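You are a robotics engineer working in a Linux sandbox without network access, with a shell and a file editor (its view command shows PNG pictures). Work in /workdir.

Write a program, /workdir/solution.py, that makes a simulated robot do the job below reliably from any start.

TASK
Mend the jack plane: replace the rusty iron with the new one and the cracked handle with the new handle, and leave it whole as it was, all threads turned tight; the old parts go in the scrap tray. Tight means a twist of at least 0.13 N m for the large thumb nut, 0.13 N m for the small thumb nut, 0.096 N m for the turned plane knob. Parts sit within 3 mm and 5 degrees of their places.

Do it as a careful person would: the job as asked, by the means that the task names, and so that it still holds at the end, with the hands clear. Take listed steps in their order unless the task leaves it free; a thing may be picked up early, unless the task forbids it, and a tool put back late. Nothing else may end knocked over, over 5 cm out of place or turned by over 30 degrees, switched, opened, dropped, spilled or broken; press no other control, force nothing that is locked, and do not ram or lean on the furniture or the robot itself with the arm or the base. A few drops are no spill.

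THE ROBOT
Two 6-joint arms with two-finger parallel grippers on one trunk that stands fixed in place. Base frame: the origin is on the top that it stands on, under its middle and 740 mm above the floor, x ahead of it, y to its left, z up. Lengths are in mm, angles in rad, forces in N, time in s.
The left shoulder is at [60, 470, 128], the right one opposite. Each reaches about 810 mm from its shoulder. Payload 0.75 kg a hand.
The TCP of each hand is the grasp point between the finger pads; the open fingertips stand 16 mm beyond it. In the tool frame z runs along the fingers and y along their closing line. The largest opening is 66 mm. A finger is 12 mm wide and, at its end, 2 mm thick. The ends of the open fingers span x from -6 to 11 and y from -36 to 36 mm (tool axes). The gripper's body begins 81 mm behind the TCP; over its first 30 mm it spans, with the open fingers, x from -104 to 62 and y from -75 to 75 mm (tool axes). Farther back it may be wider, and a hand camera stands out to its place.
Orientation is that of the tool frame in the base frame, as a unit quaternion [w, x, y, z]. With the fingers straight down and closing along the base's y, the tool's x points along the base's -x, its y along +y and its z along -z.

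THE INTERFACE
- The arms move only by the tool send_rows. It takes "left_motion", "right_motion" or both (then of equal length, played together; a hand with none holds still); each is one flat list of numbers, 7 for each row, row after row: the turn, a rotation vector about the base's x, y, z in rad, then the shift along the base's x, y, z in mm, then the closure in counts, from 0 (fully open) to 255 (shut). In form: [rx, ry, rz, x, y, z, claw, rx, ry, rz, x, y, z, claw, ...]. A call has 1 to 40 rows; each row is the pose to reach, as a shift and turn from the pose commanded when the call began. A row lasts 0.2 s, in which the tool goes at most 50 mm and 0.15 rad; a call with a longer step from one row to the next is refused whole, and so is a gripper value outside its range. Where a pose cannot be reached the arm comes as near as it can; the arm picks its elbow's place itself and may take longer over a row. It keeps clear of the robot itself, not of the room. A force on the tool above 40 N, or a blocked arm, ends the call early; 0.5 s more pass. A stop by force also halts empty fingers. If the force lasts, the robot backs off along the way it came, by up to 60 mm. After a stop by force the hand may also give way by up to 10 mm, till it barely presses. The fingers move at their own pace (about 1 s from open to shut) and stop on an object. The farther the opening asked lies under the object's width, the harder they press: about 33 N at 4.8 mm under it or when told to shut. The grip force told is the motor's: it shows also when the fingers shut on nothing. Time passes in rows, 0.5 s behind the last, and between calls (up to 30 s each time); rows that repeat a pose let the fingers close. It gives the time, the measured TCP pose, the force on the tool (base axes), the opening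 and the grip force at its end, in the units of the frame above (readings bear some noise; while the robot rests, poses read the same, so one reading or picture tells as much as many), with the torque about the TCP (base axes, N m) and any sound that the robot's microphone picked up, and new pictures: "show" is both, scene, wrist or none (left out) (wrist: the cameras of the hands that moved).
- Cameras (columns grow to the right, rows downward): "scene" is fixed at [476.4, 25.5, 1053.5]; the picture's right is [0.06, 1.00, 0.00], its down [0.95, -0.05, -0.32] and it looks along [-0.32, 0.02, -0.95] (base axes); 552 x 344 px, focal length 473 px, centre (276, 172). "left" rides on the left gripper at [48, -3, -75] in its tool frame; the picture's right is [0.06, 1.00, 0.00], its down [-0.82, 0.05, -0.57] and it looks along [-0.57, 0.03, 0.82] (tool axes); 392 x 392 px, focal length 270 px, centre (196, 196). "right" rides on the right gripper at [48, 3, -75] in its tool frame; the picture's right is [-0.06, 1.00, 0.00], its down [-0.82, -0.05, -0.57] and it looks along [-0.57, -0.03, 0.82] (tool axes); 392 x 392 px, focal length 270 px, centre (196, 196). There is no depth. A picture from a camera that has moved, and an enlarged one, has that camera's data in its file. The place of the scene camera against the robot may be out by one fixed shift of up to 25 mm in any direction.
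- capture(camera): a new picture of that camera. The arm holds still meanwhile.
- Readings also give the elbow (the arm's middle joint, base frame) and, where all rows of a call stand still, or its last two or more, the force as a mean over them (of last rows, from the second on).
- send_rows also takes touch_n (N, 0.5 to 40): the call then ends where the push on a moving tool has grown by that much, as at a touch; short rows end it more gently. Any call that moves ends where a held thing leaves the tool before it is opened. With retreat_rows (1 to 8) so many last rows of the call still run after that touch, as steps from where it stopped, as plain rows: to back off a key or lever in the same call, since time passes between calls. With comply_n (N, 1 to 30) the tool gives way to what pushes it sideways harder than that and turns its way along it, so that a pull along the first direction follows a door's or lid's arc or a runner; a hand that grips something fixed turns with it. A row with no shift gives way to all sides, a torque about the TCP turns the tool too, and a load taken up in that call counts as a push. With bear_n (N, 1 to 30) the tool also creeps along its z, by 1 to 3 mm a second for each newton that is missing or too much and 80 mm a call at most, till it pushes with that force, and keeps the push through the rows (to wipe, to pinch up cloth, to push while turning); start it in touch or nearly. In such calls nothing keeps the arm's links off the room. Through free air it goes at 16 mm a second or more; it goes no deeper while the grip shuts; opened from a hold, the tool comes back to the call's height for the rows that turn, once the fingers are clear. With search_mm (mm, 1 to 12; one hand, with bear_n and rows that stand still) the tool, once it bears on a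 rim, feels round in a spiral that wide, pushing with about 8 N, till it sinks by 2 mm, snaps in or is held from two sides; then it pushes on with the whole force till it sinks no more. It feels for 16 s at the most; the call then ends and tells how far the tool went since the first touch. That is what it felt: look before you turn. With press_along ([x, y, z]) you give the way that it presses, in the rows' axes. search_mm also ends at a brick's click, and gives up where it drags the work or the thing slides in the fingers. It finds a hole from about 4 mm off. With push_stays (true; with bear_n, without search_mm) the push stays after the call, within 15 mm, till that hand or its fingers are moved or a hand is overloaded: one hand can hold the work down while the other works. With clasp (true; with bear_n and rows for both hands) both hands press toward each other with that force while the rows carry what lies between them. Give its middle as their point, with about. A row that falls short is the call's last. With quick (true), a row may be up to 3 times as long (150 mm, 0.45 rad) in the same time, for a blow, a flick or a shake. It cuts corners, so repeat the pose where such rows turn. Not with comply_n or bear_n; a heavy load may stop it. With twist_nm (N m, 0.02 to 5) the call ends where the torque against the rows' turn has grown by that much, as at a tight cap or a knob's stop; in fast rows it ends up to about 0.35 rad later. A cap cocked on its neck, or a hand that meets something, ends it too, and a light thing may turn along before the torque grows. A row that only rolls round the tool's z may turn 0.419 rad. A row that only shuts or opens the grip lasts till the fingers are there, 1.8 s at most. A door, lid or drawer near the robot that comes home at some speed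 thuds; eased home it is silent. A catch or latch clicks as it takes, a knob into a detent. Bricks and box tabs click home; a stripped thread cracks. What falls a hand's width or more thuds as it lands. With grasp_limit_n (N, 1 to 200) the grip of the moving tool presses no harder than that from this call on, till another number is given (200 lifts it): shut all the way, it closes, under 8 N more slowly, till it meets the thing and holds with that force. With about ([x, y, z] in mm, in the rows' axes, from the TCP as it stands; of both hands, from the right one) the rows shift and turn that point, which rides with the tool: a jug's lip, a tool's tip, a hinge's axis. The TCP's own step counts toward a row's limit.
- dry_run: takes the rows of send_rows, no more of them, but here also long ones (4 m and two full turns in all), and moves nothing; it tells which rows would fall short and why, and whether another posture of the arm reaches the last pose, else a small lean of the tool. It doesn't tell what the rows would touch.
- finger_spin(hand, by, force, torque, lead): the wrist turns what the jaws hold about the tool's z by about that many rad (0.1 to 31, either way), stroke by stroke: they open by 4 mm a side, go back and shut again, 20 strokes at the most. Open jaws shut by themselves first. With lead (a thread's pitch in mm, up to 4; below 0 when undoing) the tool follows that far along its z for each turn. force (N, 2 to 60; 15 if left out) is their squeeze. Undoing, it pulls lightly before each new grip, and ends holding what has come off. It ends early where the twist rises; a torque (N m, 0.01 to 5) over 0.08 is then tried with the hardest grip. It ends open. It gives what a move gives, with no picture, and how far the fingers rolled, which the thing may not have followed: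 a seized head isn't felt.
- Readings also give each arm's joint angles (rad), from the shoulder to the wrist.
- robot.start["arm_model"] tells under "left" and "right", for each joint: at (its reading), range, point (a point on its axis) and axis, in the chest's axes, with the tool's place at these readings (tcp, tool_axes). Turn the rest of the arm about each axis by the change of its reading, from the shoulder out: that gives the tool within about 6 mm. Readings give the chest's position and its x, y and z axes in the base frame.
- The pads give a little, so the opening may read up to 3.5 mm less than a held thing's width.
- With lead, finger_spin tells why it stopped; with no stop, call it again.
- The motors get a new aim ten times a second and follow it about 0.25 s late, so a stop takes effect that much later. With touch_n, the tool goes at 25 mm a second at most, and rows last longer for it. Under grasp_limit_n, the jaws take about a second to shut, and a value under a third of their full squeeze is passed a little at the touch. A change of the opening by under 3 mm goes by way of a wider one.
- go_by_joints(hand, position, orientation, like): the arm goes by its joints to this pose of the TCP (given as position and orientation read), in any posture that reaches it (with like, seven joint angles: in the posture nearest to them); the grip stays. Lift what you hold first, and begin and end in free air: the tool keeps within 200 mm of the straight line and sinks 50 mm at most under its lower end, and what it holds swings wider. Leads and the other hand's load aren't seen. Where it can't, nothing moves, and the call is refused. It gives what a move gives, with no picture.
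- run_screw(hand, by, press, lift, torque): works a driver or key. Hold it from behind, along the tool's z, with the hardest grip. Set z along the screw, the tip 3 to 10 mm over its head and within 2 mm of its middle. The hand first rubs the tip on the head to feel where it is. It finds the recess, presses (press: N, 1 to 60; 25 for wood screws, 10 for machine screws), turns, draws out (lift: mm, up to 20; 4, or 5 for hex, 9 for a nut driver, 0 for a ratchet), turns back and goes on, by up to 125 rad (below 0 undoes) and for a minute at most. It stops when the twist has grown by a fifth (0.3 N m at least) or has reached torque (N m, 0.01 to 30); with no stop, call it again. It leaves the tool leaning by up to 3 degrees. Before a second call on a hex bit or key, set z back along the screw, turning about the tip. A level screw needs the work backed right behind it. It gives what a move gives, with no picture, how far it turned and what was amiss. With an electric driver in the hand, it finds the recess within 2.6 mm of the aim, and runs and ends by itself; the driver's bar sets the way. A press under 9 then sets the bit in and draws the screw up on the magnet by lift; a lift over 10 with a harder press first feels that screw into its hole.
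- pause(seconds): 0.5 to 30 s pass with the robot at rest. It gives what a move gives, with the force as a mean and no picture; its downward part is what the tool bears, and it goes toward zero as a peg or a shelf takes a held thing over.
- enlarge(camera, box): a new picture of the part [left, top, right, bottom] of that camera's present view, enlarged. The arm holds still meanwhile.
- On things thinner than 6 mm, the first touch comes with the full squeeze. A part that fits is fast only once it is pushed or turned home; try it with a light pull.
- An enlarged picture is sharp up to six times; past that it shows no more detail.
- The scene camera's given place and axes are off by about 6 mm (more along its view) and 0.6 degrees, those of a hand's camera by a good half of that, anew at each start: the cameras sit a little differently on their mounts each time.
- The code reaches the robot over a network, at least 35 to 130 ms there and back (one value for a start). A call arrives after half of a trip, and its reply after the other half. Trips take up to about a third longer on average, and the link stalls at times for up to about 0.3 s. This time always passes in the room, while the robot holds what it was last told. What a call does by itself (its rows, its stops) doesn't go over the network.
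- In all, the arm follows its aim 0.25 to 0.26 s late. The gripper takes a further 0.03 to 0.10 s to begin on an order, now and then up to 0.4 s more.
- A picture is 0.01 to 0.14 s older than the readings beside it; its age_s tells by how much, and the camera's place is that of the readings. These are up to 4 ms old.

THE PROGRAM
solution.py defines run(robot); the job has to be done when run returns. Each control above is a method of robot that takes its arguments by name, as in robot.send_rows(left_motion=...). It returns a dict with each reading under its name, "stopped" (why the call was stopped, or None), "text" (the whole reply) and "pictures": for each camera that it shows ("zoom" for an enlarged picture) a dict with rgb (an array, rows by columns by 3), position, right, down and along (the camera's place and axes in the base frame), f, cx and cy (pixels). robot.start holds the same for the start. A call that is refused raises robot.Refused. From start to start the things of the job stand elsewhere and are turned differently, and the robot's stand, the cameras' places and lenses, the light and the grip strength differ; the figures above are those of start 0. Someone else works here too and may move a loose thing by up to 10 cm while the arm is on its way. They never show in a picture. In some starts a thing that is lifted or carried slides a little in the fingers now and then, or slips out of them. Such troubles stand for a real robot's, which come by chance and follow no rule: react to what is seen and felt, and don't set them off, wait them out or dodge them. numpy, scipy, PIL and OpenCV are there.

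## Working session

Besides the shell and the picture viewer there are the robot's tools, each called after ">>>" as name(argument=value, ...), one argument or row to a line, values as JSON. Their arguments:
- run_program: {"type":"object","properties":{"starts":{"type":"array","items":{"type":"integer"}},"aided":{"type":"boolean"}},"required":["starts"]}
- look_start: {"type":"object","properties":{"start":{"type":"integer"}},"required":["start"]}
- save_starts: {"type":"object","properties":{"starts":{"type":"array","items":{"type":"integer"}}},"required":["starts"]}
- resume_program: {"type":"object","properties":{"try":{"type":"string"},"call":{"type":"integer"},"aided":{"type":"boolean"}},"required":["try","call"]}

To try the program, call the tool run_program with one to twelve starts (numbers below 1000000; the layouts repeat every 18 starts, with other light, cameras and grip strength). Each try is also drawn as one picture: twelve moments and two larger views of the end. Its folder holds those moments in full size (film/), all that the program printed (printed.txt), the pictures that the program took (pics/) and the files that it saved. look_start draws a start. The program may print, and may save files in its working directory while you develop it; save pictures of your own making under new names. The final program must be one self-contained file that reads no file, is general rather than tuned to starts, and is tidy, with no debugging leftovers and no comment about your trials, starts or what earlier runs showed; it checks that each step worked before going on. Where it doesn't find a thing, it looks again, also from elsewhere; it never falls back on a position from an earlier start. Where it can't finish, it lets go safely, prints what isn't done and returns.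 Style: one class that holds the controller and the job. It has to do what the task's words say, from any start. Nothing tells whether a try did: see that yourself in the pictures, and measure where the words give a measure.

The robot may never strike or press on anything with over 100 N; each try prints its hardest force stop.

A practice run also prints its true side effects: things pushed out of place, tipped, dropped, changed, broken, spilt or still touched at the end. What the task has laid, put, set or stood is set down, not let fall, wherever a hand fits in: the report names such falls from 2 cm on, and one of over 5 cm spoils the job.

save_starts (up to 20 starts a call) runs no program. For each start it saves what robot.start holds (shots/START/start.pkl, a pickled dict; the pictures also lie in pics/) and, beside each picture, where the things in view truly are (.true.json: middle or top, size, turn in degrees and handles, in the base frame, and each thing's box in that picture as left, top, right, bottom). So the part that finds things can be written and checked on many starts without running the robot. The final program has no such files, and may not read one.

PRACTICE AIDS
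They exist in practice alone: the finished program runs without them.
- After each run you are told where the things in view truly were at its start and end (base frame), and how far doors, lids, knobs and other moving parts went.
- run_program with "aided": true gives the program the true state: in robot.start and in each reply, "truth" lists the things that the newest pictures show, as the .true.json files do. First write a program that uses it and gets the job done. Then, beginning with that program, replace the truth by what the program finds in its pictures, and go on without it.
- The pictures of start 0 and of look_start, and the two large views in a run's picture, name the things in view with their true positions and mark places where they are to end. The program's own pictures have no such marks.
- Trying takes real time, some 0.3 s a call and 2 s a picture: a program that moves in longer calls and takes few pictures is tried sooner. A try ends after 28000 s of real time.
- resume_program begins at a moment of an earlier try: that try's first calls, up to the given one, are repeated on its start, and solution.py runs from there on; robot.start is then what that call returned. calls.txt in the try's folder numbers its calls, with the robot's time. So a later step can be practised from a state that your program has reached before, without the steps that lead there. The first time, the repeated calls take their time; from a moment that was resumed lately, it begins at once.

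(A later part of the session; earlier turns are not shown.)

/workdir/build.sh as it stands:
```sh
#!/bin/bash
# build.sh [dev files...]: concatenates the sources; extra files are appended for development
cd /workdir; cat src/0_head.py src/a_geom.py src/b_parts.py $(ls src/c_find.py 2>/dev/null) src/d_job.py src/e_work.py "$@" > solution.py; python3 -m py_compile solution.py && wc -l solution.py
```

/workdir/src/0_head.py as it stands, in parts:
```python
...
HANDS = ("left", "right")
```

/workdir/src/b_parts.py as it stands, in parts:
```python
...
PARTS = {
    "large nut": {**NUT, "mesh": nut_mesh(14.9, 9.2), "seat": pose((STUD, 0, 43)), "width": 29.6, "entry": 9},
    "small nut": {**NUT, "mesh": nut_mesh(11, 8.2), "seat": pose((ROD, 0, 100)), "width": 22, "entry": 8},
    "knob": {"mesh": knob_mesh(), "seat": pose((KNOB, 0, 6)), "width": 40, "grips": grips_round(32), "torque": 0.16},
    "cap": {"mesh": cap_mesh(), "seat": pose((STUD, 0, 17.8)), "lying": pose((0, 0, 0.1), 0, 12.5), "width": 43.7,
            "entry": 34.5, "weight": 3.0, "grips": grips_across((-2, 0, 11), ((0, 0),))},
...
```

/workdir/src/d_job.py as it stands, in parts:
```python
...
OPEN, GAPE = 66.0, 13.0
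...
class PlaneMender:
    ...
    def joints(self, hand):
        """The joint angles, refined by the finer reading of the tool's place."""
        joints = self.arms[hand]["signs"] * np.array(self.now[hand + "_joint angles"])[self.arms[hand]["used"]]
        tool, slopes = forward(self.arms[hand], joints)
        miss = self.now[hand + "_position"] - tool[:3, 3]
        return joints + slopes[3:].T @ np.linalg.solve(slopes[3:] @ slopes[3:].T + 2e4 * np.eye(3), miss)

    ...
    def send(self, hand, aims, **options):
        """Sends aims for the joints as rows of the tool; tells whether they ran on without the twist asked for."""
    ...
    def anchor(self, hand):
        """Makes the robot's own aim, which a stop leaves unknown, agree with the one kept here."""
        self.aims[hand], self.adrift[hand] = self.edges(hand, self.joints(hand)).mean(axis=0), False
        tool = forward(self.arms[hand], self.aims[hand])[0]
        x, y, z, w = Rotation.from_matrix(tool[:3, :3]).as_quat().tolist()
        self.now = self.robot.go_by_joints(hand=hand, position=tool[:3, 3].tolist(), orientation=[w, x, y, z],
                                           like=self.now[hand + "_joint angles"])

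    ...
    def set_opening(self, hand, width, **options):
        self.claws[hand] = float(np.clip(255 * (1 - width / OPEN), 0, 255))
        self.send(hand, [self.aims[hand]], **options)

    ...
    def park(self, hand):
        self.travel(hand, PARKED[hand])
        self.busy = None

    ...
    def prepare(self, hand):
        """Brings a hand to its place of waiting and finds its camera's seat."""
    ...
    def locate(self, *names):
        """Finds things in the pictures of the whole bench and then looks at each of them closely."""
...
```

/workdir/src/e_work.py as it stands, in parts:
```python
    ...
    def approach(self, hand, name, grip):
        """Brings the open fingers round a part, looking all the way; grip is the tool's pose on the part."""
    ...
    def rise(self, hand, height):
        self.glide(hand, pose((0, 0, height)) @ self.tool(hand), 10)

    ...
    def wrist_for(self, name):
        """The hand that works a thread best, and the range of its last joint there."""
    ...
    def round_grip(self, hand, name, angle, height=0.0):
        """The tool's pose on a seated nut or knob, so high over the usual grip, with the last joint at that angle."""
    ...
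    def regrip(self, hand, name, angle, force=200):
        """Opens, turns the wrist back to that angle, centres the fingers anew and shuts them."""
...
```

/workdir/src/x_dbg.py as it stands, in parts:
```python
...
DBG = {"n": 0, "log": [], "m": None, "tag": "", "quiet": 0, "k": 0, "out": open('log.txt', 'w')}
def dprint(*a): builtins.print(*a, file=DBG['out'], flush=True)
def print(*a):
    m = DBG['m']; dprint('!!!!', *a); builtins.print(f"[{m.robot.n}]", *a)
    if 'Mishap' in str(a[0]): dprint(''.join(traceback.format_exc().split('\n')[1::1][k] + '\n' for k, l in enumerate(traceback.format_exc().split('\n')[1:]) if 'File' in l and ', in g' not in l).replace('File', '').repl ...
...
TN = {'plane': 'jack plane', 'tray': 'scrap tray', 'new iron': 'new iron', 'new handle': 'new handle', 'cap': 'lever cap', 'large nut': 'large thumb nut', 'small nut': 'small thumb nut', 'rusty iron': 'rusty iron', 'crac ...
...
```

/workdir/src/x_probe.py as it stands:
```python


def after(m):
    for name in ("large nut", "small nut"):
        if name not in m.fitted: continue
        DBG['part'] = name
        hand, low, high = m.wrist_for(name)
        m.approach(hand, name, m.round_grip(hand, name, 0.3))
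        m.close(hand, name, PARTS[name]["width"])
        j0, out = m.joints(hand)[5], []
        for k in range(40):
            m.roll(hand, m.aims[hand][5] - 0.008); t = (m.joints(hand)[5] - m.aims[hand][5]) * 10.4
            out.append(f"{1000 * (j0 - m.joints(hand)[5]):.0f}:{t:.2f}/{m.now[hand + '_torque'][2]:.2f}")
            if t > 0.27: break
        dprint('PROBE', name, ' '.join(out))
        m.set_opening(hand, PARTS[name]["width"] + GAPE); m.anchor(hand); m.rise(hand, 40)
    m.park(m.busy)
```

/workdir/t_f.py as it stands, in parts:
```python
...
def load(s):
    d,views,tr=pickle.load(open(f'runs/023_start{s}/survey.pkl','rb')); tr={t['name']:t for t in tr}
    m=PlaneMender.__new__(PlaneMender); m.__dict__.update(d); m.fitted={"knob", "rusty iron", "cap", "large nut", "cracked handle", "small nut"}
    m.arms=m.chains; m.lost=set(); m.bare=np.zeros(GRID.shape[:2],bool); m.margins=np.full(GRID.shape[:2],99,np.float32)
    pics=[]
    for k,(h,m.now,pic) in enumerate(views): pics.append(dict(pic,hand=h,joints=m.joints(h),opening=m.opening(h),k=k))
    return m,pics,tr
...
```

```bash
cd /workdir; grep -h PROBE runs/028_start{108,112,117}/log.txt | cut -c1-520; ls runs/028_start111/film | tail -4; for r in 111 116 113 119; do grep -E "study (left|right) (cap|cracked)|candidates cracked" runs/028_start$r/log.txt | tail -2 | sed -E 's/ +/ /g' | cut -c1-200; done; grep -n 'fit o.*confirm cap' runs/028_start{111,116}/log.txt | awk -F: '{a[$1]=$0} END{for(k in a) print a[k]}' | cut -c1-100
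```

```text
PROBE large nut 2:0.06/0.06 5:0.11/0.09 16:0.08/0.06 26:0.06/0.05 29:0.11/0.05 40:0.08/0.08 50:0.06/0.09 61:0.03/0.06 63:0.09/0.04 73:0.07/0.08 84:0.04/0.09 85:0.11/0.05 98:0.06/0.06 108:0.04/0.10 110:0.10/0.06 120:0.08/0.06 131:0.05/0.04 141:0.03/0.09 143:0.09/0.03 153:0.07/0.10 164:0.04/0.08 173:0.03/0.10 174:0.10/0.05 183:0.09/0.12 192:0.08/0.03 202:0.06/0.13 211:0.05/0.10 214:0.10/0.10 221:0.11/0.08 230:0.10/0.09 241:0.07/0.03 242:0.14/0.10 253:0.11/0.08 262:0.10/0.11 269:0.11/0.10 276:0.12/0.11 284:0.12/0.10 2
PROBE small nut 2:0.09/0.08 7:0.12/0.17 12:0.15/0.16 16:0.20/0.10 33:0.10/0.16 40:0.11/0.10 49:0.10/0.12 56:0.11/0.11 65:0.10/0.13 75:0.08/0.08 84:0.07/0.11 86:0.13/0.08 94:0.13/0.09 101:0.14/0.11 108:0.15/0.09 119:0.12/0.11 127:0.12/0.10 138:0.09/0.03 148:0.07/0.07 150:0.13/0.05 166:0.05/-0.03 169:0.10/0.03 178:0.09/0.09 190:0.05/0.07 192:0.11/0.07 199:0.12/0.15 202:0.17/0.11 208:0.20/0.14 222:0.13/0.16 227:0.16/0.16 232:0.20/0.13 251:0.08/0.16 253:0.14/0.10 260:0.15/0.15 264:0.20/0.16 274:0.17/0.21 285:0.14/0.21 
PROBE large nut -0:0.02/-0.01 2:0.08/0.03 7:0.11/0.11 19:0.07/0.06 21:0.13/0.09 28:0.14/0.11 35:0.15/0.18 42:0.16/0.11 52:0.14/0.19 59:0.15/0.17 68:0.14/0.20 73:0.18/0.22 89:0.09/0.21 92:0.14/0.09 98:0.16/0.17 105:0.18/0.19 113:0.18/0.24 118:0.21/0.18 131:0.15/0.20 134:0.21/0.15 143:0.20/0.21 155:0.15/0.24 160:0.19/0.17 167:0.20/0.23 178:0.16/0.25 183:0.20/0.16 190:0.21/0.25 200:0.19/0.23 207:0.20/0.25 213:0.22/0.17 220:0.23/0.19 228:0.23/0.24 235:0.24/0.23 244:0.23/0.22 253:0.22/0.23 258:0.25/0.23 265:0.26/0.26 27
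PROBE small nut 0:0.05/0.04 0:0.14/0.09 2:0.20/0.11 11:0.19/0.21 28:0.09/0.18 33:0.13/0.12 37:0.17/0.14 44:0.18/0.21 51:0.19/0.21 58:0.20/0.18 65:0.21/0.26 80:0.14/0.19 84:0.18/0.13 89:0.21/0.22 96:0.22/0.23 103:0.23/0.19 110:0.24/0.30 117:0.25/0.21 124:0.26/0.29 147:0.10/0.11 148:0.18/0.16 154:0.20/0.18 161:0.21/0.24 166:0.24/0.19 180:0.18/0.21 187:0.19/0.21 192:0.22/0.23 199:0.23/0.20 213:0.17/0.23 220:0.18/0.19 227:0.19/0.23 234:0.20/0.19 241:0.21/0.20 257:0.13/0.17 264:0.14/0.22 271:0.15/0.18 278:0.16/0.21 286:
PROBE large nut 0:0.05/0.10 4:0.09/0.08 11:0.10/0.14 18:0.11/0.14 24:0.13/0.12 31:0.14/0.18 40:0.13/0.20 47:0.14/0.16 56:0.13/0.19 65:0.12/0.13 68:0.17/0.19 82:0.11/0.17 89:0.12/0.17 98:0.11/0.15 101:0.16/0.12 115:0.10/0.19 119:0.14/0.11 136:0.05/0.14 140:0.09/0.12 141:0.16/0.14 148:0.17/0.18 162:0.11/0.21 166:0.15/0.13 180:0.09/0.22 183:0.14/0.15 189:0.16/0.20 206:0.07/0.14 213:0.08/0.20 215:0.14/0.14 230:0.07/0.16 234:0.11/0.15 241:0.12/0.17 248:0.13/0.20 251:0.18/0.16 272:0.05/0.08 274:0.11/0.16 283:0.10/0.16 28
PROBE small nut 0:0.01/-0.06 5:0.04/0.01 8:0.09/0.05 17:0.08/0.11 22:0.11/0.10 27:0.14/0.04 31:0.18/0.13 43:0.14/0.14 47:0.18/0.13 59:0.14/0.15 68:0.13/0.16 71:0.18/0.13 90:0.07/0.13 92:0.13/0.12 97:0.16/0.13 106:0.15/0.23 111:0.18/0.20 123:0.14/0.20 132:0.13/0.25 136:0.17/0.14 151:0.10/0.17 153:0.16/0.13 160:0.17/0.22 167:0.18/0.24 174:0.19/0.23 179:0.22/0.20 188:0.21/0.19 202:0.15/0.23 205:0.20/0.26 221:0.12/0.23 225:0.16/0.24 232:0.17/0.23 237:0.20/0.25 242:0.23/0.23 256:0.17/0.28 263:0.18/0.22 267:0.22/0.24 279
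08_516s.png
09_644s.png
10_890s.png
11_1020s.png
[368-375 t891] study left cap True [94.8 77.6 21.8] y92.3 t90.0 fitted False TRUE lever cap [76, 69, 22] 92 90
[388-395 t936] study left cap True [95.5 77.2 21.8] y92.3 t90.0 fitted False TRUE lever cap [76, 69, 22] 92 90
[330-337 t806] study left cap True [202.7 14.7 7.4] y115.0 t20.1 fitted False TRUE lever cap [204, 7, 15] 115 22
[350-357 t855] study left cap True [201.7 13.6 6.9] y114.9 t19.9 fitted False TRUE lever cap [204, 7, 15] 115 22
[1385-1385 t3430] candidates cracked handle [-101.6 337.5 12.1] y36.6 t70.0 TRUE cracked h [247, -259, 35] -91 103
[1385-1388 t3439] study left cracked handle False [-102. 338.4 9.4] y36.8 t68.2 fitted False TRUE cracked h [247, -259, 35] -91 103
[862-862 t2399] candidates cracked handle TRUE cracked h [172, -239, 19] -148 87
[864-864 t2405] candidates cracked handle TRUE cracked h [172, -239, 19] -148 87
runs/028_start111/log.txt:519:   fit o146 confirm cap share 0.87 step [ 0.1 -0.2  0. ] [0.1 0.8 0.1]
runs/028_start116/log.txt:473:   fit o126 confirm cap share 0.97 step [-0.3  0.2  0.3] [-0.2  0.1 -1
```

```bash
cd /workdir && cat > t_p.py <<'EOF'
import pickle,sys,re
for s in sys.argv[2:]:
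    L=pickle.load(open(f'runs/{sys.argv[1]}_start{s}/log.pkl','rb')); print('==',s); last=None
    j5=lambda r,h:r[h+'_joint angles'][-1]
    st=[n for n,k,kw,r in L if kw.get('twist_nm',0)>0.1 and r['stopped']]
    for n,k,kw,r in L:
        T={t['name']:t for t in r.get('truth',[]) if 'centre' in t}
        if kw.get('twist_nm') and r['stopped']:
            h='left' if 'left_motion' in kw else 'right'; print(f"  [{n}] twist {kw['twist_nm']:.2f} dj5 {j5(r,h)-j5(prev,h):.2f} T {r[h+'_torque'][2]} T0 {prev[h+'_torque'][2]}")
        if kw.get('show') and 'jack plane' in T and (any(-6<n-x<6 for x in st) or n>st[-1]):
            o=[(a[:5],round(T[a]['yaw']-T['jack plane']['yaw'])%360) for a in ('large thumb nut','small thumb nut') if a in T]
            if o!=last: print('   ',n,T['jack plane']['yaw'],o)
            last=o
        if 'left_torque' in r: prev=r
EOF
python3 t_p.py 028 108 117 112
```

```text
== 108
  [394] twist 0.09 dj5 3.27 T -0.08 T0 -0.04
    398 112.0 [('large', 140), ('small', 0)]
  [401] twist 0.20 dj5 0.45 T -0.18 T0 -0.01
    405 112.0 [('large', 123), ('small', 0)]
  [631] twist 0.09 dj5 -3.16 T -0.1 T0 -0.02
    635 112.0 [('large', 122), ('small', 347)]
  [638] twist 0.20 dj5 -0.21 T -0.02 T0 -0.03
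    642 111.0 [('large', 123), ('small', 339)]
  [656] twist 0.16 dj5 0.00 T 0.0 T0 0.1
    663 112.0 [('large', 122), ('small', 338)]
    715 111.0 [('large', 105), ('small', 339)]
== 117
  [410] twist 0.09 dj5 -1.01 T -0.13 T0 -0.02
    414 71.0 [('large', 243), ('small', 0)]
  [419] twist 0.20 dj5 -0.24 T -0.05 T0 0.02
    423 71.0 [('large', 230), ('small', 0)]
  [668] twist 0.09 dj5 -3.12 T -0.13 T0 0.02
    672 71.0 [('large', 230), ('small', 134)]
  [675] twist 0.20 dj5 -0.07 T 0.0 T0 0.0
    679 71.0 [('large', 230), ('small', 131)]
  [696] twist 0.16 dj5 0.01 T -0.01 T0 -0.01
    758 71.0 [('large', 219), ('small', 131)]
== 112
  [433] twist 0.09 dj5 5.23 T -0.11 T0 0.01
    437 73.0 [('large', 247), ('small', 0)]
  [440] twist 0.20 dj5 0.25 T -0.09 T0 0.02
    444 73.0 [('large', 233), ('small', 0)]
  [673] twist 0.09 dj5 -3.35 T -0.16 T0 -0.04
    677 74.0 [('large', 233), ('small', 353)]
  [681] twist 0.20 dj5 -0.37 T -0.08 T0 -0.02
    685 74.0 [('large', 233), ('small', 345)]
  [702] twist 0.16 dj5 0.00 T 0.01 T0 0.0
    763 73.0 [('large', 220), ('small', 346)]
```

```bash
cd /workdir; cat > src/x_exp2.py <<'EOF'


def exp(m):
    for h in HANDS: m.prepare(h)
    m.locate("plane")
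    def yaw(name):
        T = {t['name']: t for t in m.now['truth'] if 'centre' in t}
        return f"nut {(T[TN[name]]['yaw'] - T['jack plane']['yaw']) % 360:.0f} z{T[TN[name]]['centre'][2]:.0f} plane {T['jack plane']['yaw']:.0f} {T['jack plane']['centre'][:2]}"
    for name in ("large nut", "small nut"):
        DBG['part'] = name
        hand, low, high = m.wrist_for(name)
        m.approach(hand, name, m.round_grip(hand, name, 0.3))
        for cyc, sign in enumerate([-1] * 9 + [1] * 3):
            m.regrip(hand, name, 0.3); y = yaw(name)
            j0, lag, tz = m.joints(hand)[5], [], []
            for k in range(16):
                m.send(hand, [m.aims[hand] + sign * 0.02 * np.eye(6)[5]] * 2)
                lag.append((m.joints(hand)[5] - m.aims[hand][5]) * 10.4); tz.append(m.now[hand + '_torque'][2])
            dprint('PROBE', name, y, f"| dj5 {np.degrees(m.joints(hand)[5] - j0):.0f} lag {np.mean(lag[2:9]):.2f} {np.mean(lag[9:]):.2f} sd {np.std(lag[2:]):.2f} Tz {np.mean(tz[2:9]):.2f} {np.mean(tz[9:]):.2f} sd {np.std(tz[2:]):.2f} G {m.now[hand + '_grasp_force']} F {m.now[hand + '_contact_force']}")
        m.set_opening(hand, PARTS[name]["width"] + GAPE); m.anchor(hand); m.rise(hand, 40)
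    m.park(m.busy)
EOF
./build.sh src/x_dbg.py src/x_exp2.py
```

```text
1860 solution.py
```

>>> run_program(
  starts=[108,112,117],
  aided=true,
)

```text
start 108: the simulator could not run this start; take another

start 112: the simulator could not run this start; take another

start 117: the simulator could not run this start; take another
```

```bash
cd /workdir && for r in runs/029_start*; do echo $r; grep -h -E 'PROBE|heard' $r/log.txt | sed 's/PROBE //; s/ nut nut//' | cut -c1-170; done
```

```text
runs/029_start108
large 0 z50 plane 113 [164.0, -20.0] | dj5 -18 lag 0.10 0.11 sd 0.01 Tz 0.10 0.12 sd 0.03 G 33.0 F [1.2, 1.7, -0.5]
large 342 z50 plane 113 [164.0, -20.0] | dj5 -17 lag 0.13 0.16 sd 0.03 Tz 0.18 0.24 sd 0.04 G 32.9 F [1.6, 2.0, -0.1]
runs/029_start112
large 0 z50 plane 73 [154.0, 81.0] | dj5 -18 lag 0.15 0.17 sd 0.04 Tz 0.11 0.13 sd 0.03 G 33.6 F [-0.6, 1.5, 0.0]
large 342 z50 plane 73 [154.0, 81.0] | dj5 -18 lag 0.18 0.19 sd 0.05 Tz 0.19 0.21 sd 0.04 G 32.7 F [0.7, 0.0, 4.3]
runs/029_start117
large 0 z50 plane 75 [161.0, 48.0] | dj5 -18 lag 0.07 0.11 sd 0.03 Tz 0.08 0.13 sd 0.03 G 33.3 F [-0.4, 2.9, -0.3]
large 343 z50 plane 75 [161.0, 48.0] | dj5 -17 lag 0.17 0.23 sd 0.05 Tz 0.18 0.28 sd 0.06 G 33.1 F [0.1, -0.7, 0.3]
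```

```bash
cd /workdir; for r in runs/029_start*; do echo $r; ls -la --time-style=full-iso $r | grep -v jpg | tail -n +4 | cut -c24-; tail -4 $r/log.txt | cut -c1-200; tail -2 $r/calls.txt 2>/dev/null| cut -c1-200; cat $r/printed.txt 2>/dev/null | tail -5; done; df -h /workdir | tail -1; free -m | head -2
```

```text
runs/029_start108
nt   4096 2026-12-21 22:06:21.458791788 +0000 .link
nt   9132 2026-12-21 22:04:39.191061437 +0000 chart.png
nt   5707 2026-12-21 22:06:20.142671500 +0000 log.txt
nt   4096 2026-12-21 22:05:44.663802052 +0000 pics
nt      0 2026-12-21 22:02:00.215858337 +0000 printed.txt
nt 101659 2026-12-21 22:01:59.844651081 +0000 solution.py
[87-88 t200] look right plane jack plan [164, -20, 54] 113 0 | large thu [171, -35, 50] 95 0
[88-88 t200] settle right at [173. -32.  62.] miss [-0.  -0.1  0. ] [ 0.3 -0.1 -0.4] F [0.0, -0.7, -0.2] w 42.3
[88-89 t202] close right large nut w 29.1 G 33.2
PROBE large nut nut 342 z50 plane 113 [164.0, -20.0] | dj5 -17 lag 0.13 0.16 sd 0.03 Tz 0.18 0.24 sd 0.04 G 32.9 F [1.6, 2.0, -0.1]
runs/029_start112
nt   4096 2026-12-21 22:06:21.462638967 +0000 .link
nt   8024 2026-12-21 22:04:42.995174378 +0000 chart.png
nt   5549 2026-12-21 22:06:21.460079337 +0000 log.txt
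nt   4096 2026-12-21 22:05:43.618446663 +0000 pics
nt      0 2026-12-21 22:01:56.999867759 +0000 printed.txt
nt 101659 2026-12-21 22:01:56.631267631 +0000 solution.py
[87-88 t199] look left plane jack plan [154, 81, 54] 73 0 | large thu [149, 66, 50] 55 0
[88-89 t201] settle left at [156.  64.  62.] miss [0.2 0.3 0.1] [ 0.3 -0.3 -0.9] F [0.0, 2.0, -0.2] w 43.3
[89-90 t202] close left large nut w 28.8 G 32.7
PROBE large nut nut 342 z50 plane 73 [154.0, 81.0] | dj5 -18 lag 0.18 0.19 sd 0.05 Tz 0.19 0.21 sd 0.04 G 32.7 F [0.7, 0.0, 4.3]
runs/029_start117
nt   4096 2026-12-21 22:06:19.836314516 +0000 .link
nt   7956 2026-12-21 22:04:31.591775235 +0000 chart.png
nt   5881 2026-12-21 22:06:08.147327836 +0000 log.txt
nt   4096 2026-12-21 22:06:04.408322466 +0000 pics
nt      0 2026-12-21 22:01:55.243770098 +0000 printed.txt
nt 101659 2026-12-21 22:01:54.882058003 +0000 solution.py
   fit o015 confirm plane share 0.77 step [0.1 0.  0. ] [0.1 0.2 0. ]
[105-106 t205] look left plane jack plan [161, 48, 54] 75 0 | large thu [157, 33, 50] 41 0
[106-107 t206] settle left at [159.  35.  62.] miss [ 0.2 -0.1  0.1] [ 0.3  0.2 -0.3] F [0.9, -1.7, 0.8] w 42.7
[107-108 t208] close left large nut w 28.5 G 32.9
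/dev/vda        252G  5.0G   77G   7% /
               total        used        free      shared  buff/cache   available
Mem:            3987         358        3365          13         498        3628
```

>>> run_program(
  starts=[126,130,135],
  aided=true,
)

```text
start 126: the program ran to its end; ended at 699 s after 580 calls; force stops 0; side effects: none; picture: runs/030_start126/film.png
truly, at the start (base frame, mm): jack plane middle [164.0, -20.0, 54.0], turned 113.0 degrees; new iron middle [243.0, 322.0, 14.0], turned 75.0 degrees; lever cap middle [173.0, -41.0, 26.0], turned 113.0 degrees; new handle middle [53.0, 199.0, 47.0], turned -3.0 degrees; turned plane knob middle [212.0, -130.0, 32.0], turned 113.0 degrees; large thumb nut middle [171.0, -35.0, 50.0], turned 113.0 degrees; small thumb nut middle [126.0, 70.0, 107.0], turned 113.0 degrees; rusty iron middle [171.0, -35.0, 16.0], turned 113.0 degrees; cracked handle middle [126.0, 70.0, 53.0], turned 113.0 degrees; scrap top [210.0, -280.0, 4.0], turned 90.0 degrees; scrap tray middle [210.0, -280.0, 14.0], turned 90.0 degrees; iron rest middle [214.0, 330.0, 6.0], turned 75.0 degrees
truly, at the end (base frame, mm): jack plane middle [164.0, -20.0, 54.0], turned 109.0 degrees; new iron middle [243.0, 322.0, 14.0], turned 75.0 degrees; lever cap middle [172.0, -42.0, 26.0], turned 109.0 degrees; new handle middle [53.0, 199.0, 47.0], turned -3.0 degrees; turned plane knob middle [204.0, -133.0, 32.0], turned 109.0 degrees; large thumb nut middle [169.0, -35.0, 50.0], turned 72.0 degrees; small thumb nut middle [131.0, 73.0, 107.0], turned 89.0 degrees; rusty iron middle [170.0, -36.0, 16.0], turned 109.0 degrees; cracked handle middle [131.0, 73.0, 53.0], turned 109.0 degrees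; scrap top [210.0, -280.0, 4.0], turned 90.0 degrees; iron rest middle [214.0, 330.0, 6.0], turned 75.0 degrees; scrap tray middle [210.0, -280.0, 14.0], turned 90.0 degrees

start 130: the program ran to its end; ended at 698 s after 580 calls; force stops 0; side effects: none; picture: runs/030_start130/film.png
truly, at the start (base frame, mm): jack plane middle [154.0, 81.0, 54.0], turned 73.0 degrees; new iron middle [241.0, 388.0, 14.0], turned 96.0 degrees; lever cap middle [148.0, 59.0, 26.0], turned 73.0 degrees; new handle middle [-24.0, 178.0, 47.0], turned 81.0 degrees; turned plane knob middle [120.0, -34.0, 32.0], turned 73.0 degrees; large thumb nut middle [149.0, 65.0, 50.0], turned 73.0 degrees; small thumb nut middle [182.0, 175.0, 107.0], turned 73.0 degrees; rusty iron middle [149.0, 65.0, 16.0], turned 73.0 degrees; cracked handle middle [182.0, 175.0, 53.0], turned 73.0 degrees; iron rest middle [211.0, 385.0, 6.0], turned 96.0 degrees; scrap tray middle [160.0, -230.0, 14.0], turned 90.0 degrees
truly, at the end (base frame, mm): jack plane middle [155.0, 81.0, 54.0], turned 68.0 degrees; new iron middle [241.0, 388.0, 14.0], turned 96.0 degrees; lever cap middle [146.0, 59.0, 26.0], turned 68.0 degrees; new handle middle [-24.0, 178.0, 47.0], turned 81.0 degrees; turned plane knob middle [110.0, -31.0, 32.0], turned 68.0 degrees; large thumb nut middle [149.0, 66.0, 50.0], turned 32.0 degrees; small thumb nut middle [192.0, 171.0, 107.0], turned 45.0 degrees; rusty iron middle [149.0, 65.0, 16.0], turned 68.0 degrees; cracked handle middle [192.0, 171.0, 53.0], turned 68.0 degrees; scrap top [160.0, -230.0, 4.0], turned 90.0 degrees; iron rest middle [211.0, 385.0, 6.0], turned 96.0 degrees; scrap tray middle [160.0, -230.0, 14.0], turned 90.0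 degrees

start 135: the program ran to its end; ended at 702 s after 596 calls; force stops 0; side effects: none; picture: runs/030_start135/film.png
truly, at the start (base frame, mm): jack plane middle [161.0, 48.0, 54.0], turned 75.0 degrees; new iron middle [186.0, 310.0, 14.0], turned 72.0 degrees; lever cap middle [155.0, 26.0, 26.0], turned 75.0 degrees; new handle middle [2.0, 132.0, 47.0], turned -26.0 degrees; turned plane knob middle [130.0, -68.0, 32.0], turned 75.0 degrees; large thumb nut middle [157.0, 33.0, 50.0], turned 75.0 degrees; small thumb nut middle [187.0, 143.0, 107.0], turned 75.0 degrees; rusty iron middle [157.0, 32.0, 16.0], turned 75.0 degrees; cracked handle middle [187.0, 143.0, 53.0], turned 75.0 degrees; scrap top [160.0, -230.0, 4.0], turned 90.0 degrees; scrap tray middle [160.0, -230.0, 14.0], turned 90.0 degrees; iron rest middle [158.0, 319.0, 6.0], turned 72.0 degrees
truly, at the end (base frame, mm): jack plane middle [163.0, 49.0, 54.0], turned 70.0 degrees; new iron middle [186.0, 310.0, 14.0], turned 72.0 degrees; lever cap middle [155.0, 27.0, 26.0], turned 70.0 degrees; new handle middle [2.0, 132.0, 47.0], turned -26.0 degrees; turned plane knob middle [121.0, -64.0, 32.0], turned 70.0 degrees; large thumb nut middle [157.0, 34.0, 50.0], turned 39.0 degrees; small thumb nut middle [197.0, 140.0, 107.0], turned 48.0 degrees; rusty iron middle [157.0, 32.0, 16.0], turned 70.0 degrees; cracked handle middle [197.0, 140.0, 53.0], turned 70.0 degrees; scrap top [160.0, -230.0, 4.0], turned 90.0 degrees; iron rest middle [158.0, 319.0, 6.0], turned 72.0 degrees; scrap tray middle [160.0, -230.0, 14.0], turned 90.0 degrees
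```

```bash
cd /workdir && for r in runs/030_start*; do echo $r; grep -h -E 'PROBE|heard' $r/log.txt | sed 's/PROBE //; s/ nut nut//' | cut -c1-170; done
```

```text
runs/030_start126
large 0 z50 plane 113 [164.0, -20.0] | dj5 -17 lag 0.13 0.15 sd 0.02 Tz 0.11 0.15 sd 0.03 G 32.6 F [0.2, 1.7, 0.4]
large 343 z50 plane 113 [164.0, -20.0] | dj5 -17 lag 0.21 0.23 sd 0.03 Tz 0.20 0.24 sd 0.04 G 32.8 F [1.6, 1.2, 0.5]
large 327 z50 plane 113 [164.0, -20.0] | dj5 -16 lag 0.24 0.30 sd 0.04 Tz 0.29 0.37 sd 0.05 G 32.9 F [1.3, 2.6, 0.6]
large 315 z50 plane 113 [164.0, -20.0] | dj5 -17 lag 0.14 0.18 sd 0.06 Tz 0.14 0.22 sd 0.09 G 33.2 F [0.6, -2.1, -0.2]
large 313 z50 plane 113 [164.0, -20.0] | dj5 -17 lag 0.17 0.11 sd 0.05 Tz 0.21 0.14 sd 0.06 G 32.7 F [0.3, -1.7, 0.4]
large 310 z50 plane 113 [164.0, -20.0] | dj5 -18 lag 0.21 0.13 sd 0.05 Tz 0.30 0.19 sd 0.06 G 32.7 F [0.4, 2.2, 1.7]
large 305 z50 plane 112 [164.0, -20.0] | dj5 -17 lag 0.23 0.25 sd 0.04 Tz 0.34 0.37 sd 0.05 G 33.0 F [-0.1, 1.2, -0.5]
large 295 z50 plane 111 [164.0, -20.0] | dj5 -16 lag 0.16 0.25 sd 0.06 Tz 0.26 0.39 sd 0.09 G 32.9 F [0.4, 1.2, 0.8]
large 288 z50 plane 110 [164.0, -20.0] | dj5 -17 lag 0.08 0.14 sd 0.05 Tz 0.16 0.24 sd 0.07 G 32.6 F [1.0, 2.0, 0.1]
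large 286 z50 plane 110 [164.0, -20.0] | dj5 17 lag -0.30 -0.21 sd 0.06 Tz -0.20 -0.12 sd 0.06 G 32.4 F [0.0, -0.3, 0.9]
large 290 z50 plane 110 [164.0, -20.0] | dj5 18 lag -0.23 -0.20 sd 0.05 Tz -0.12 -0.07 sd 0.03 G 33.2 F [0.4, -0.6, 0.1]
large 308 z50 plane 110 [164.0, -20.0] | dj5 18 lag -0.17 -0.18 sd 0.04 Tz -0.04 -0.03 sd 0.02 G 33.4 F [0.0, 0.0, 3.6]
small 0 z107 plane 110 [164.0, -20.0] | dj5 -17 lag 0.19 0.26 sd 0.04 Tz 0.16 0.23 sd 0.04 G 32.9 F [0.7, 0.6, -0.1]
small 347 z107 plane 110 [164.0, -20.0] | dj5 -17 lag 0.20 0.24 sd 0.04 Tz 0.22 0.34 sd 0.07 G 32.6 F [-0.2, 3.3, -0.4]
small 341 z107 plane 110 [164.0, -20.0] | dj5 -17 lag 0.10 0.21 sd 0.06 Tz 0.11 0.28 sd 0.10 G 33.1 F [-1.2, 1.0, 4.1]
small 339 z107 plane 110 [164.0, -20.0] | dj5 -17 lag 0.10 0.19 sd 0.07 Tz 0.10 0.23 sd 0.09 G 33.1 F [-0.1, 3.4, 0.2]
small 338 z107 plane 110 [164.0, -20.0] | dj5 -17 lag 0.09 0.11 sd 0.05 Tz 0.10 0.19 sd 0.07 G 32.6 F [0.2, -0.3, 1.8]
small 336 z107 plane 110 [164.0, -20.0] | dj5 -17 lag 0.04 0.12 sd 0.06 Tz 0.11 0.17 sd 0.07 G 33.0 F [0.2, -0.7, 0.3]
small 336 z107 plane 110 [164.0, -20.0] | dj5 -17 lag 0.06 0.08 sd 0.05 Tz 0.14 0.14 sd 0.05 G 32.8 F [1.4, -1.1, 2.6]
small 335 z107 plane 110 [164.0, -20.0] | dj5 -18 lag 0.13 0.09 sd 0.04 Tz 0.16 0.13 sd 0.04 G 32.8 F [-0.2, 1.8, 0.5]
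small 334 z107 plane 110 [164.0, -20.0] | dj5 -17 lag 0.13 0.09 sd 0.04 Tz 0.15 0.11 sd 0.06 G 32.5 F [-0.2, -0.9, 0.1]
small 334 z107 plane 109 [164.0, -20.0] | dj5 17 lag -0.14 -0.22 sd 0.06 Tz -0.09 -0.21 sd 0.08 G 33.0 F [-0.8, 1.0, 2.8]
small 337 z107 plane 109 [164.0, -20.0] | dj5 17 lag -0.18 -0.15 sd 0.07 Tz -0.10 -0.12 sd 0.06 G 33.2 F [0.5, 2.3, 0.8]
small 338 z107 plane 109 [164.0, -20.0] | dj5 17 lag -0.18 -0.14 sd 0.05 Tz -0.13 -0.09 sd 0.04 G 33.0 F [0.3, 0.9, 0.0]
runs/030_start130
large 0 z50 plane 73 [154.0, 81.0] | dj5 -17 lag 0.12 0.14 sd 0.02 Tz 0.08 0.13 sd 0.03 G 31.0 F [-0.5, -2.3, 0.3]
large 343 z50 plane 73 [154.0, 81.0] | dj5 -17 lag 0.15 0.19 sd 0.02 Tz 0.18 0.24 sd 0.04 G 30.7 F [0.7, -3.4, 2.0]
large 329 z50 plane 73 [154.0, 81.0] | dj5 -16 lag 0.21 0.30 sd 0.06 Tz 0.32 0.38 sd 0.06 G 30.8 F [-0.2, -0.4, -0.3]
large 316 z50 plane 71 [154.0, 81.0] | dj5 -17 lag 0.12 0.20 sd 0.07 Tz 0.17 0.24 sd 0.08 G 30.8 F [-1.1, -2.6, 2.7]
large 313 z50 plane 71 [154.0, 81.0] | dj5 -17 lag 0.17 0.12 sd 0.04 Tz 0.24 0.17 sd 0.06 G 30.9 F [-0.6, -1.3, 1.3]
large 310 z50 plane 71 [154.0, 81.0] | dj5 -18 lag 0.20 0.13 sd 0.05 Tz 0.29 0.18 sd 0.06 G 31.0 F [-0.9, 0.1, 0.1]
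large 305 z50 plane 71 [154.0, 81.0] | dj5 -16 lag 0.28 0.27 sd 0.01 Tz 0.34 0.38 sd 0.03 G 30.5 F [0.4, 0.2, -0.5]
large 294 z50 plane 70 [154.0, 81.0] | dj5 -17 lag 0.20 0.29 sd 0.07 Tz 0.26 0.38 sd 0.10 G 30.4 F [-0.2, -0.1, 0.6]
large 286 z50 plane 70 [154.0, 81.0] | dj5 -17 lag 0.11 0.15 sd 0.06 Tz 0.17 0.22 sd 0.08 G 31.5 F [-0.3, -3.2, 0.3]
large 284 z50 plane 70 [154.0, 81.0] | dj5 18 lag -0.26 -0.18 sd 0.05 Tz -0.20 -0.12 sd 0.07 G 31.1 F [0.5, -0.5, 0.7]
large 288 z50 plane 70 [154.0, 81.0] | dj5 18 lag -0.20 -0.15 sd 0.04 Tz -0.11 -0.08 sd 0.03 G 31.5 F [-0.3, 0.6, 5.4]
large 306 z50 plane 70 [154.0, 81.0] | dj5 18 lag -0.12 -0.07 sd 0.04 Tz -0.04 -0.04 sd 0.02 G 31.5 F [1.1, 1.9, -0.7]
small 0 z107 plane 70 [154.0, 81.0] | dj5 -18 lag 0.15 0.12 sd 0.04 Tz 0.13 0.11 sd 0.03 G 30.9 F [1.1, 0.7, 0.1]
small 353 z107 plane 70 [154.0, 81.0] | dj5 -18 lag 0.20 0.13 sd 0.06 Tz 0.22 0.16 sd 0.04 G 31.2 F [0.0, -0.7, 3.3]
small 346 z107 plane 70 [154.0, 81.0] | dj5 -17 lag 0.28 0.22 sd 0.05 Tz 0.28 0.22 sd 0.04 G 31.4 F [1.0, -1.5, 0.6]
small 341 z107 plane 70 [154.0, 81.0] | dj5 -17 lag 0.27 0.22 sd 0.04 Tz 0.28 0.30 sd 0.02 G 31.1 F [0.6, 1.2, -0.4]
small 337 z107 plane 69 [155.0, 81.0] | dj5 -17 lag 0.17 0.19 sd 0.04 Tz 0.22 0.31 sd 0.07 G 30.8 F [-0.2, 1.0, -0.6]
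small 335 z107 plane 68 [155.0, 80.0] | dj5 -17 lag 0.09 0.17 sd 0.05 Tz 0.17 0.28 sd 0.07 G 31.0 F [-0.5, 0.8, 0.6]
small 333 z107 plane 68 [155.0, 80.0] | dj5 -17 lag 0.10 0.19 sd 0.06 Tz 0.09 0.30 sd 0.11 G 31.0 F [1.1, 1.3, -0.3]
small 332 z107 plane 67 [155.0, 80.0] | dj5 -17 lag 0.06 0.13 sd 0.06 Tz 0.11 0.25 sd 0.09 G 30.9 F [1.3, -2.2, -0.1]
small 332 z107 plane 67 [155.0, 80.0] | dj5 -17 lag 0.08 0.12 sd 0.05 Tz 0.11 0.22 sd 0.07 G 31.1 F [-1.0, 0.5, -0.5]
small 331 z107 plane 67 [155.0, 80.0] | dj5 18 lag -0.24 -0.16 sd 0.05 Tz -0.18 -0.11 sd 0.05 G 30.4 F [-0.9, -0.3, 0.1]
small 332 z107 plane 68 [155.0, 80.0] | dj5 18 lag -0.20 -0.14 sd 0.06 Tz -0.16 -0.10 sd 0.05 G 31.3 F [-0.1, -2.0, 0.5]
small 334 z107 plane 68 [155.0, 80.0] | dj5 18 lag -0.22 -0.14 sd 0.06 Tz -0.21 -0.13 sd 0.05 G 31.0 F [-0.6, -1.0, 0.5]
runs/030_start135
large 0 z50 plane 75 [161.0, 48.0] | dj5 -17 lag 0.09 0.12 sd 0.02 Tz 0.10 0.13 sd 0.02 G 33.4 F [-0.6, 3.2, 0.2]
large 343 z50 plane 75 [161.0, 48.0] | dj5 -17 lag 0.16 0.23 sd 0.04 Tz 0.17 0.27 sd 0.06 G 33.5 F [-0.1, -0.4, -0.2]
large 326 z50 plane 75 [161.0, 48.0] | dj5 -16 lag 0.24 0.32 sd 0.05 Tz 0.24 0.35 sd 0.07 G 33.0 F [-1.7, 3.1, -0.6]
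large 316 z50 plane 75 [161.0, 48.0] | dj5 -17 lag 0.23 0.18 sd 0.04 Tz 0.19 0.15 sd 0.07 G 33.1 F [-1.0, 1.3, -1.5]
large 315 z50 plane 74 [161.0, 48.0] | dj5 -18 lag 0.28 0.16 sd 0.07 Tz 0.23 0.14 sd 0.06 G 33.0 F [-0.1, -0.6, -0.7]
large 311 z50 plane 74 [161.0, 49.0] | dj5 -17 lag 0.34 0.31 sd 0.03 Tz 0.32 0.30 sd 0.04 G 33.3 F [0.4, -2.1, 4.6]
large 303 z50 plane 74 [161.0, 49.0] | dj5 -16 lag 0.37 0.42 sd 0.04 Tz 0.39 0.42 sd 0.04 G 32.8 F [-1.3, 0.8, 2.2]
large 291 z50 plane 72 [162.0, 48.0] | dj5 -16 lag 0.25 0.29 sd 0.06 Tz 0.16 0.22 sd 0.08 G 32.5 F [-0.9, 2.3, 0.6]
large 288 z50 plane 72 [162.0, 49.0] | dj5 -17 lag 0.27 0.22 sd 0.04 Tz 0.23 0.14 sd 0.07 G 32.8 F [-0.3, 0.2, 1.8]
large 286 z50 plane 72 [162.0, 49.0] | dj5 17 lag -0.04 -0.07 sd 0.05 Tz -0.13 -0.13 sd 0.04 G 33.2 F [1.5, 3.2, -0.6]
large 293 z50 plane 72 [162.0, 48.0] | dj5 18 lag -0.02 0.01 sd 0.04 Tz -0.09 -0.06 sd 0.03 G 32.9 F [-0.4, 1.7, 0.1]
large 311 z50 plane 72 [161.0, 48.0] | dj5 18 lag 0.02 0.03 sd 0.02 Tz -0.02 -0.02 sd 0.01 G 33.1 F [0.6, 3.1, -0.5]
small 0 z107 plane 72 [162.0, 48.0] | dj5 -18 lag 0.15 0.11 sd 0.04 Tz 0.13 0.11 sd 0.04 G 33.5 F [-0.1, -1.4, 0.7]
small 352 z107 plane 72 [162.0, 48.0] | dj5 -17 lag 0.22 0.17 sd 0.05 Tz 0.23 0.18 sd 0.04 G 32.4 F [-0.9, -1.5, 0.1]
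small 345 z107 plane 71 [162.0, 48.0] | dj5 -18 lag 0.24 0.23 sd 0.04 Tz 0.29 0.24 sd 0.04 G 33.2 F [-1.3, -0.3, 0.4]
small 341 z107 plane 71 [162.0, 49.0] | dj5 -17 lag 0.19 0.27 sd 0.07 Tz 0.24 0.30 sd 0.05 G 32.9 F [-0.5, -0.1, 0.3]
small 337 z107 plane 71 [162.0, 48.0] | dj5 -17 lag 0.13 0.27 sd 0.10 Tz 0.13 0.29 sd 0.10 G 33.8 F [-0.1, 2.1, -0.3]
small 335 z107 plane 70 [162.0, 48.0] | dj5 -17 lag 0.12 0.28 sd 0.09 Tz 0.10 0.29 sd 0.10 G 33.1 F [0.3, 0.6, 0.0]
small 334 z107 plane 70 [163.0, 48.0] | dj5 -17 lag 0.10 0.18 sd 0.06 Tz 0.09 0.23 sd 0.08 G 33.3 F [-0.1, 2.4, -0.6]
small 333 z107 plane 70 [163.0, 48.0] | dj5 -17 lag 0.12 0.22 sd 0.07 Tz 0.09 0.23 sd 0.09 G 33.1 F [-1.3, 0.2, -0.2]
small 332 z107 plane 70 [163.0, 48.0] | dj5 -17 lag 0.15 0.20 sd 0.06 Tz 0.12 0.17 sd 0.07 G 33.0 F [-0.2, 0.4, 0.0]
small 331 z107 plane 70 [163.0, 48.0] | dj5 17 lag -0.14 -0.13 sd 0.03 Tz -0.16 -0.13 sd 0.04 G 32.9 F [0.0, 1.1, 1.2]
small 333 z107 plane 70 [163.0, 48.0] | dj5 17 lag -0.13 -0.12 sd 0.03 Tz -0.16 -0.11 sd 0.04 G 33.0 F [0.7, 1.3, 0.5]
small 335 z107 plane 70 [163.0, 49.0] | dj5 18 lag -0.16 -0.11 sd 0.03 Tz -0.21 -0.10 sd 0.06 G 32.9 F [1.1, -0.5, 0.5]
```

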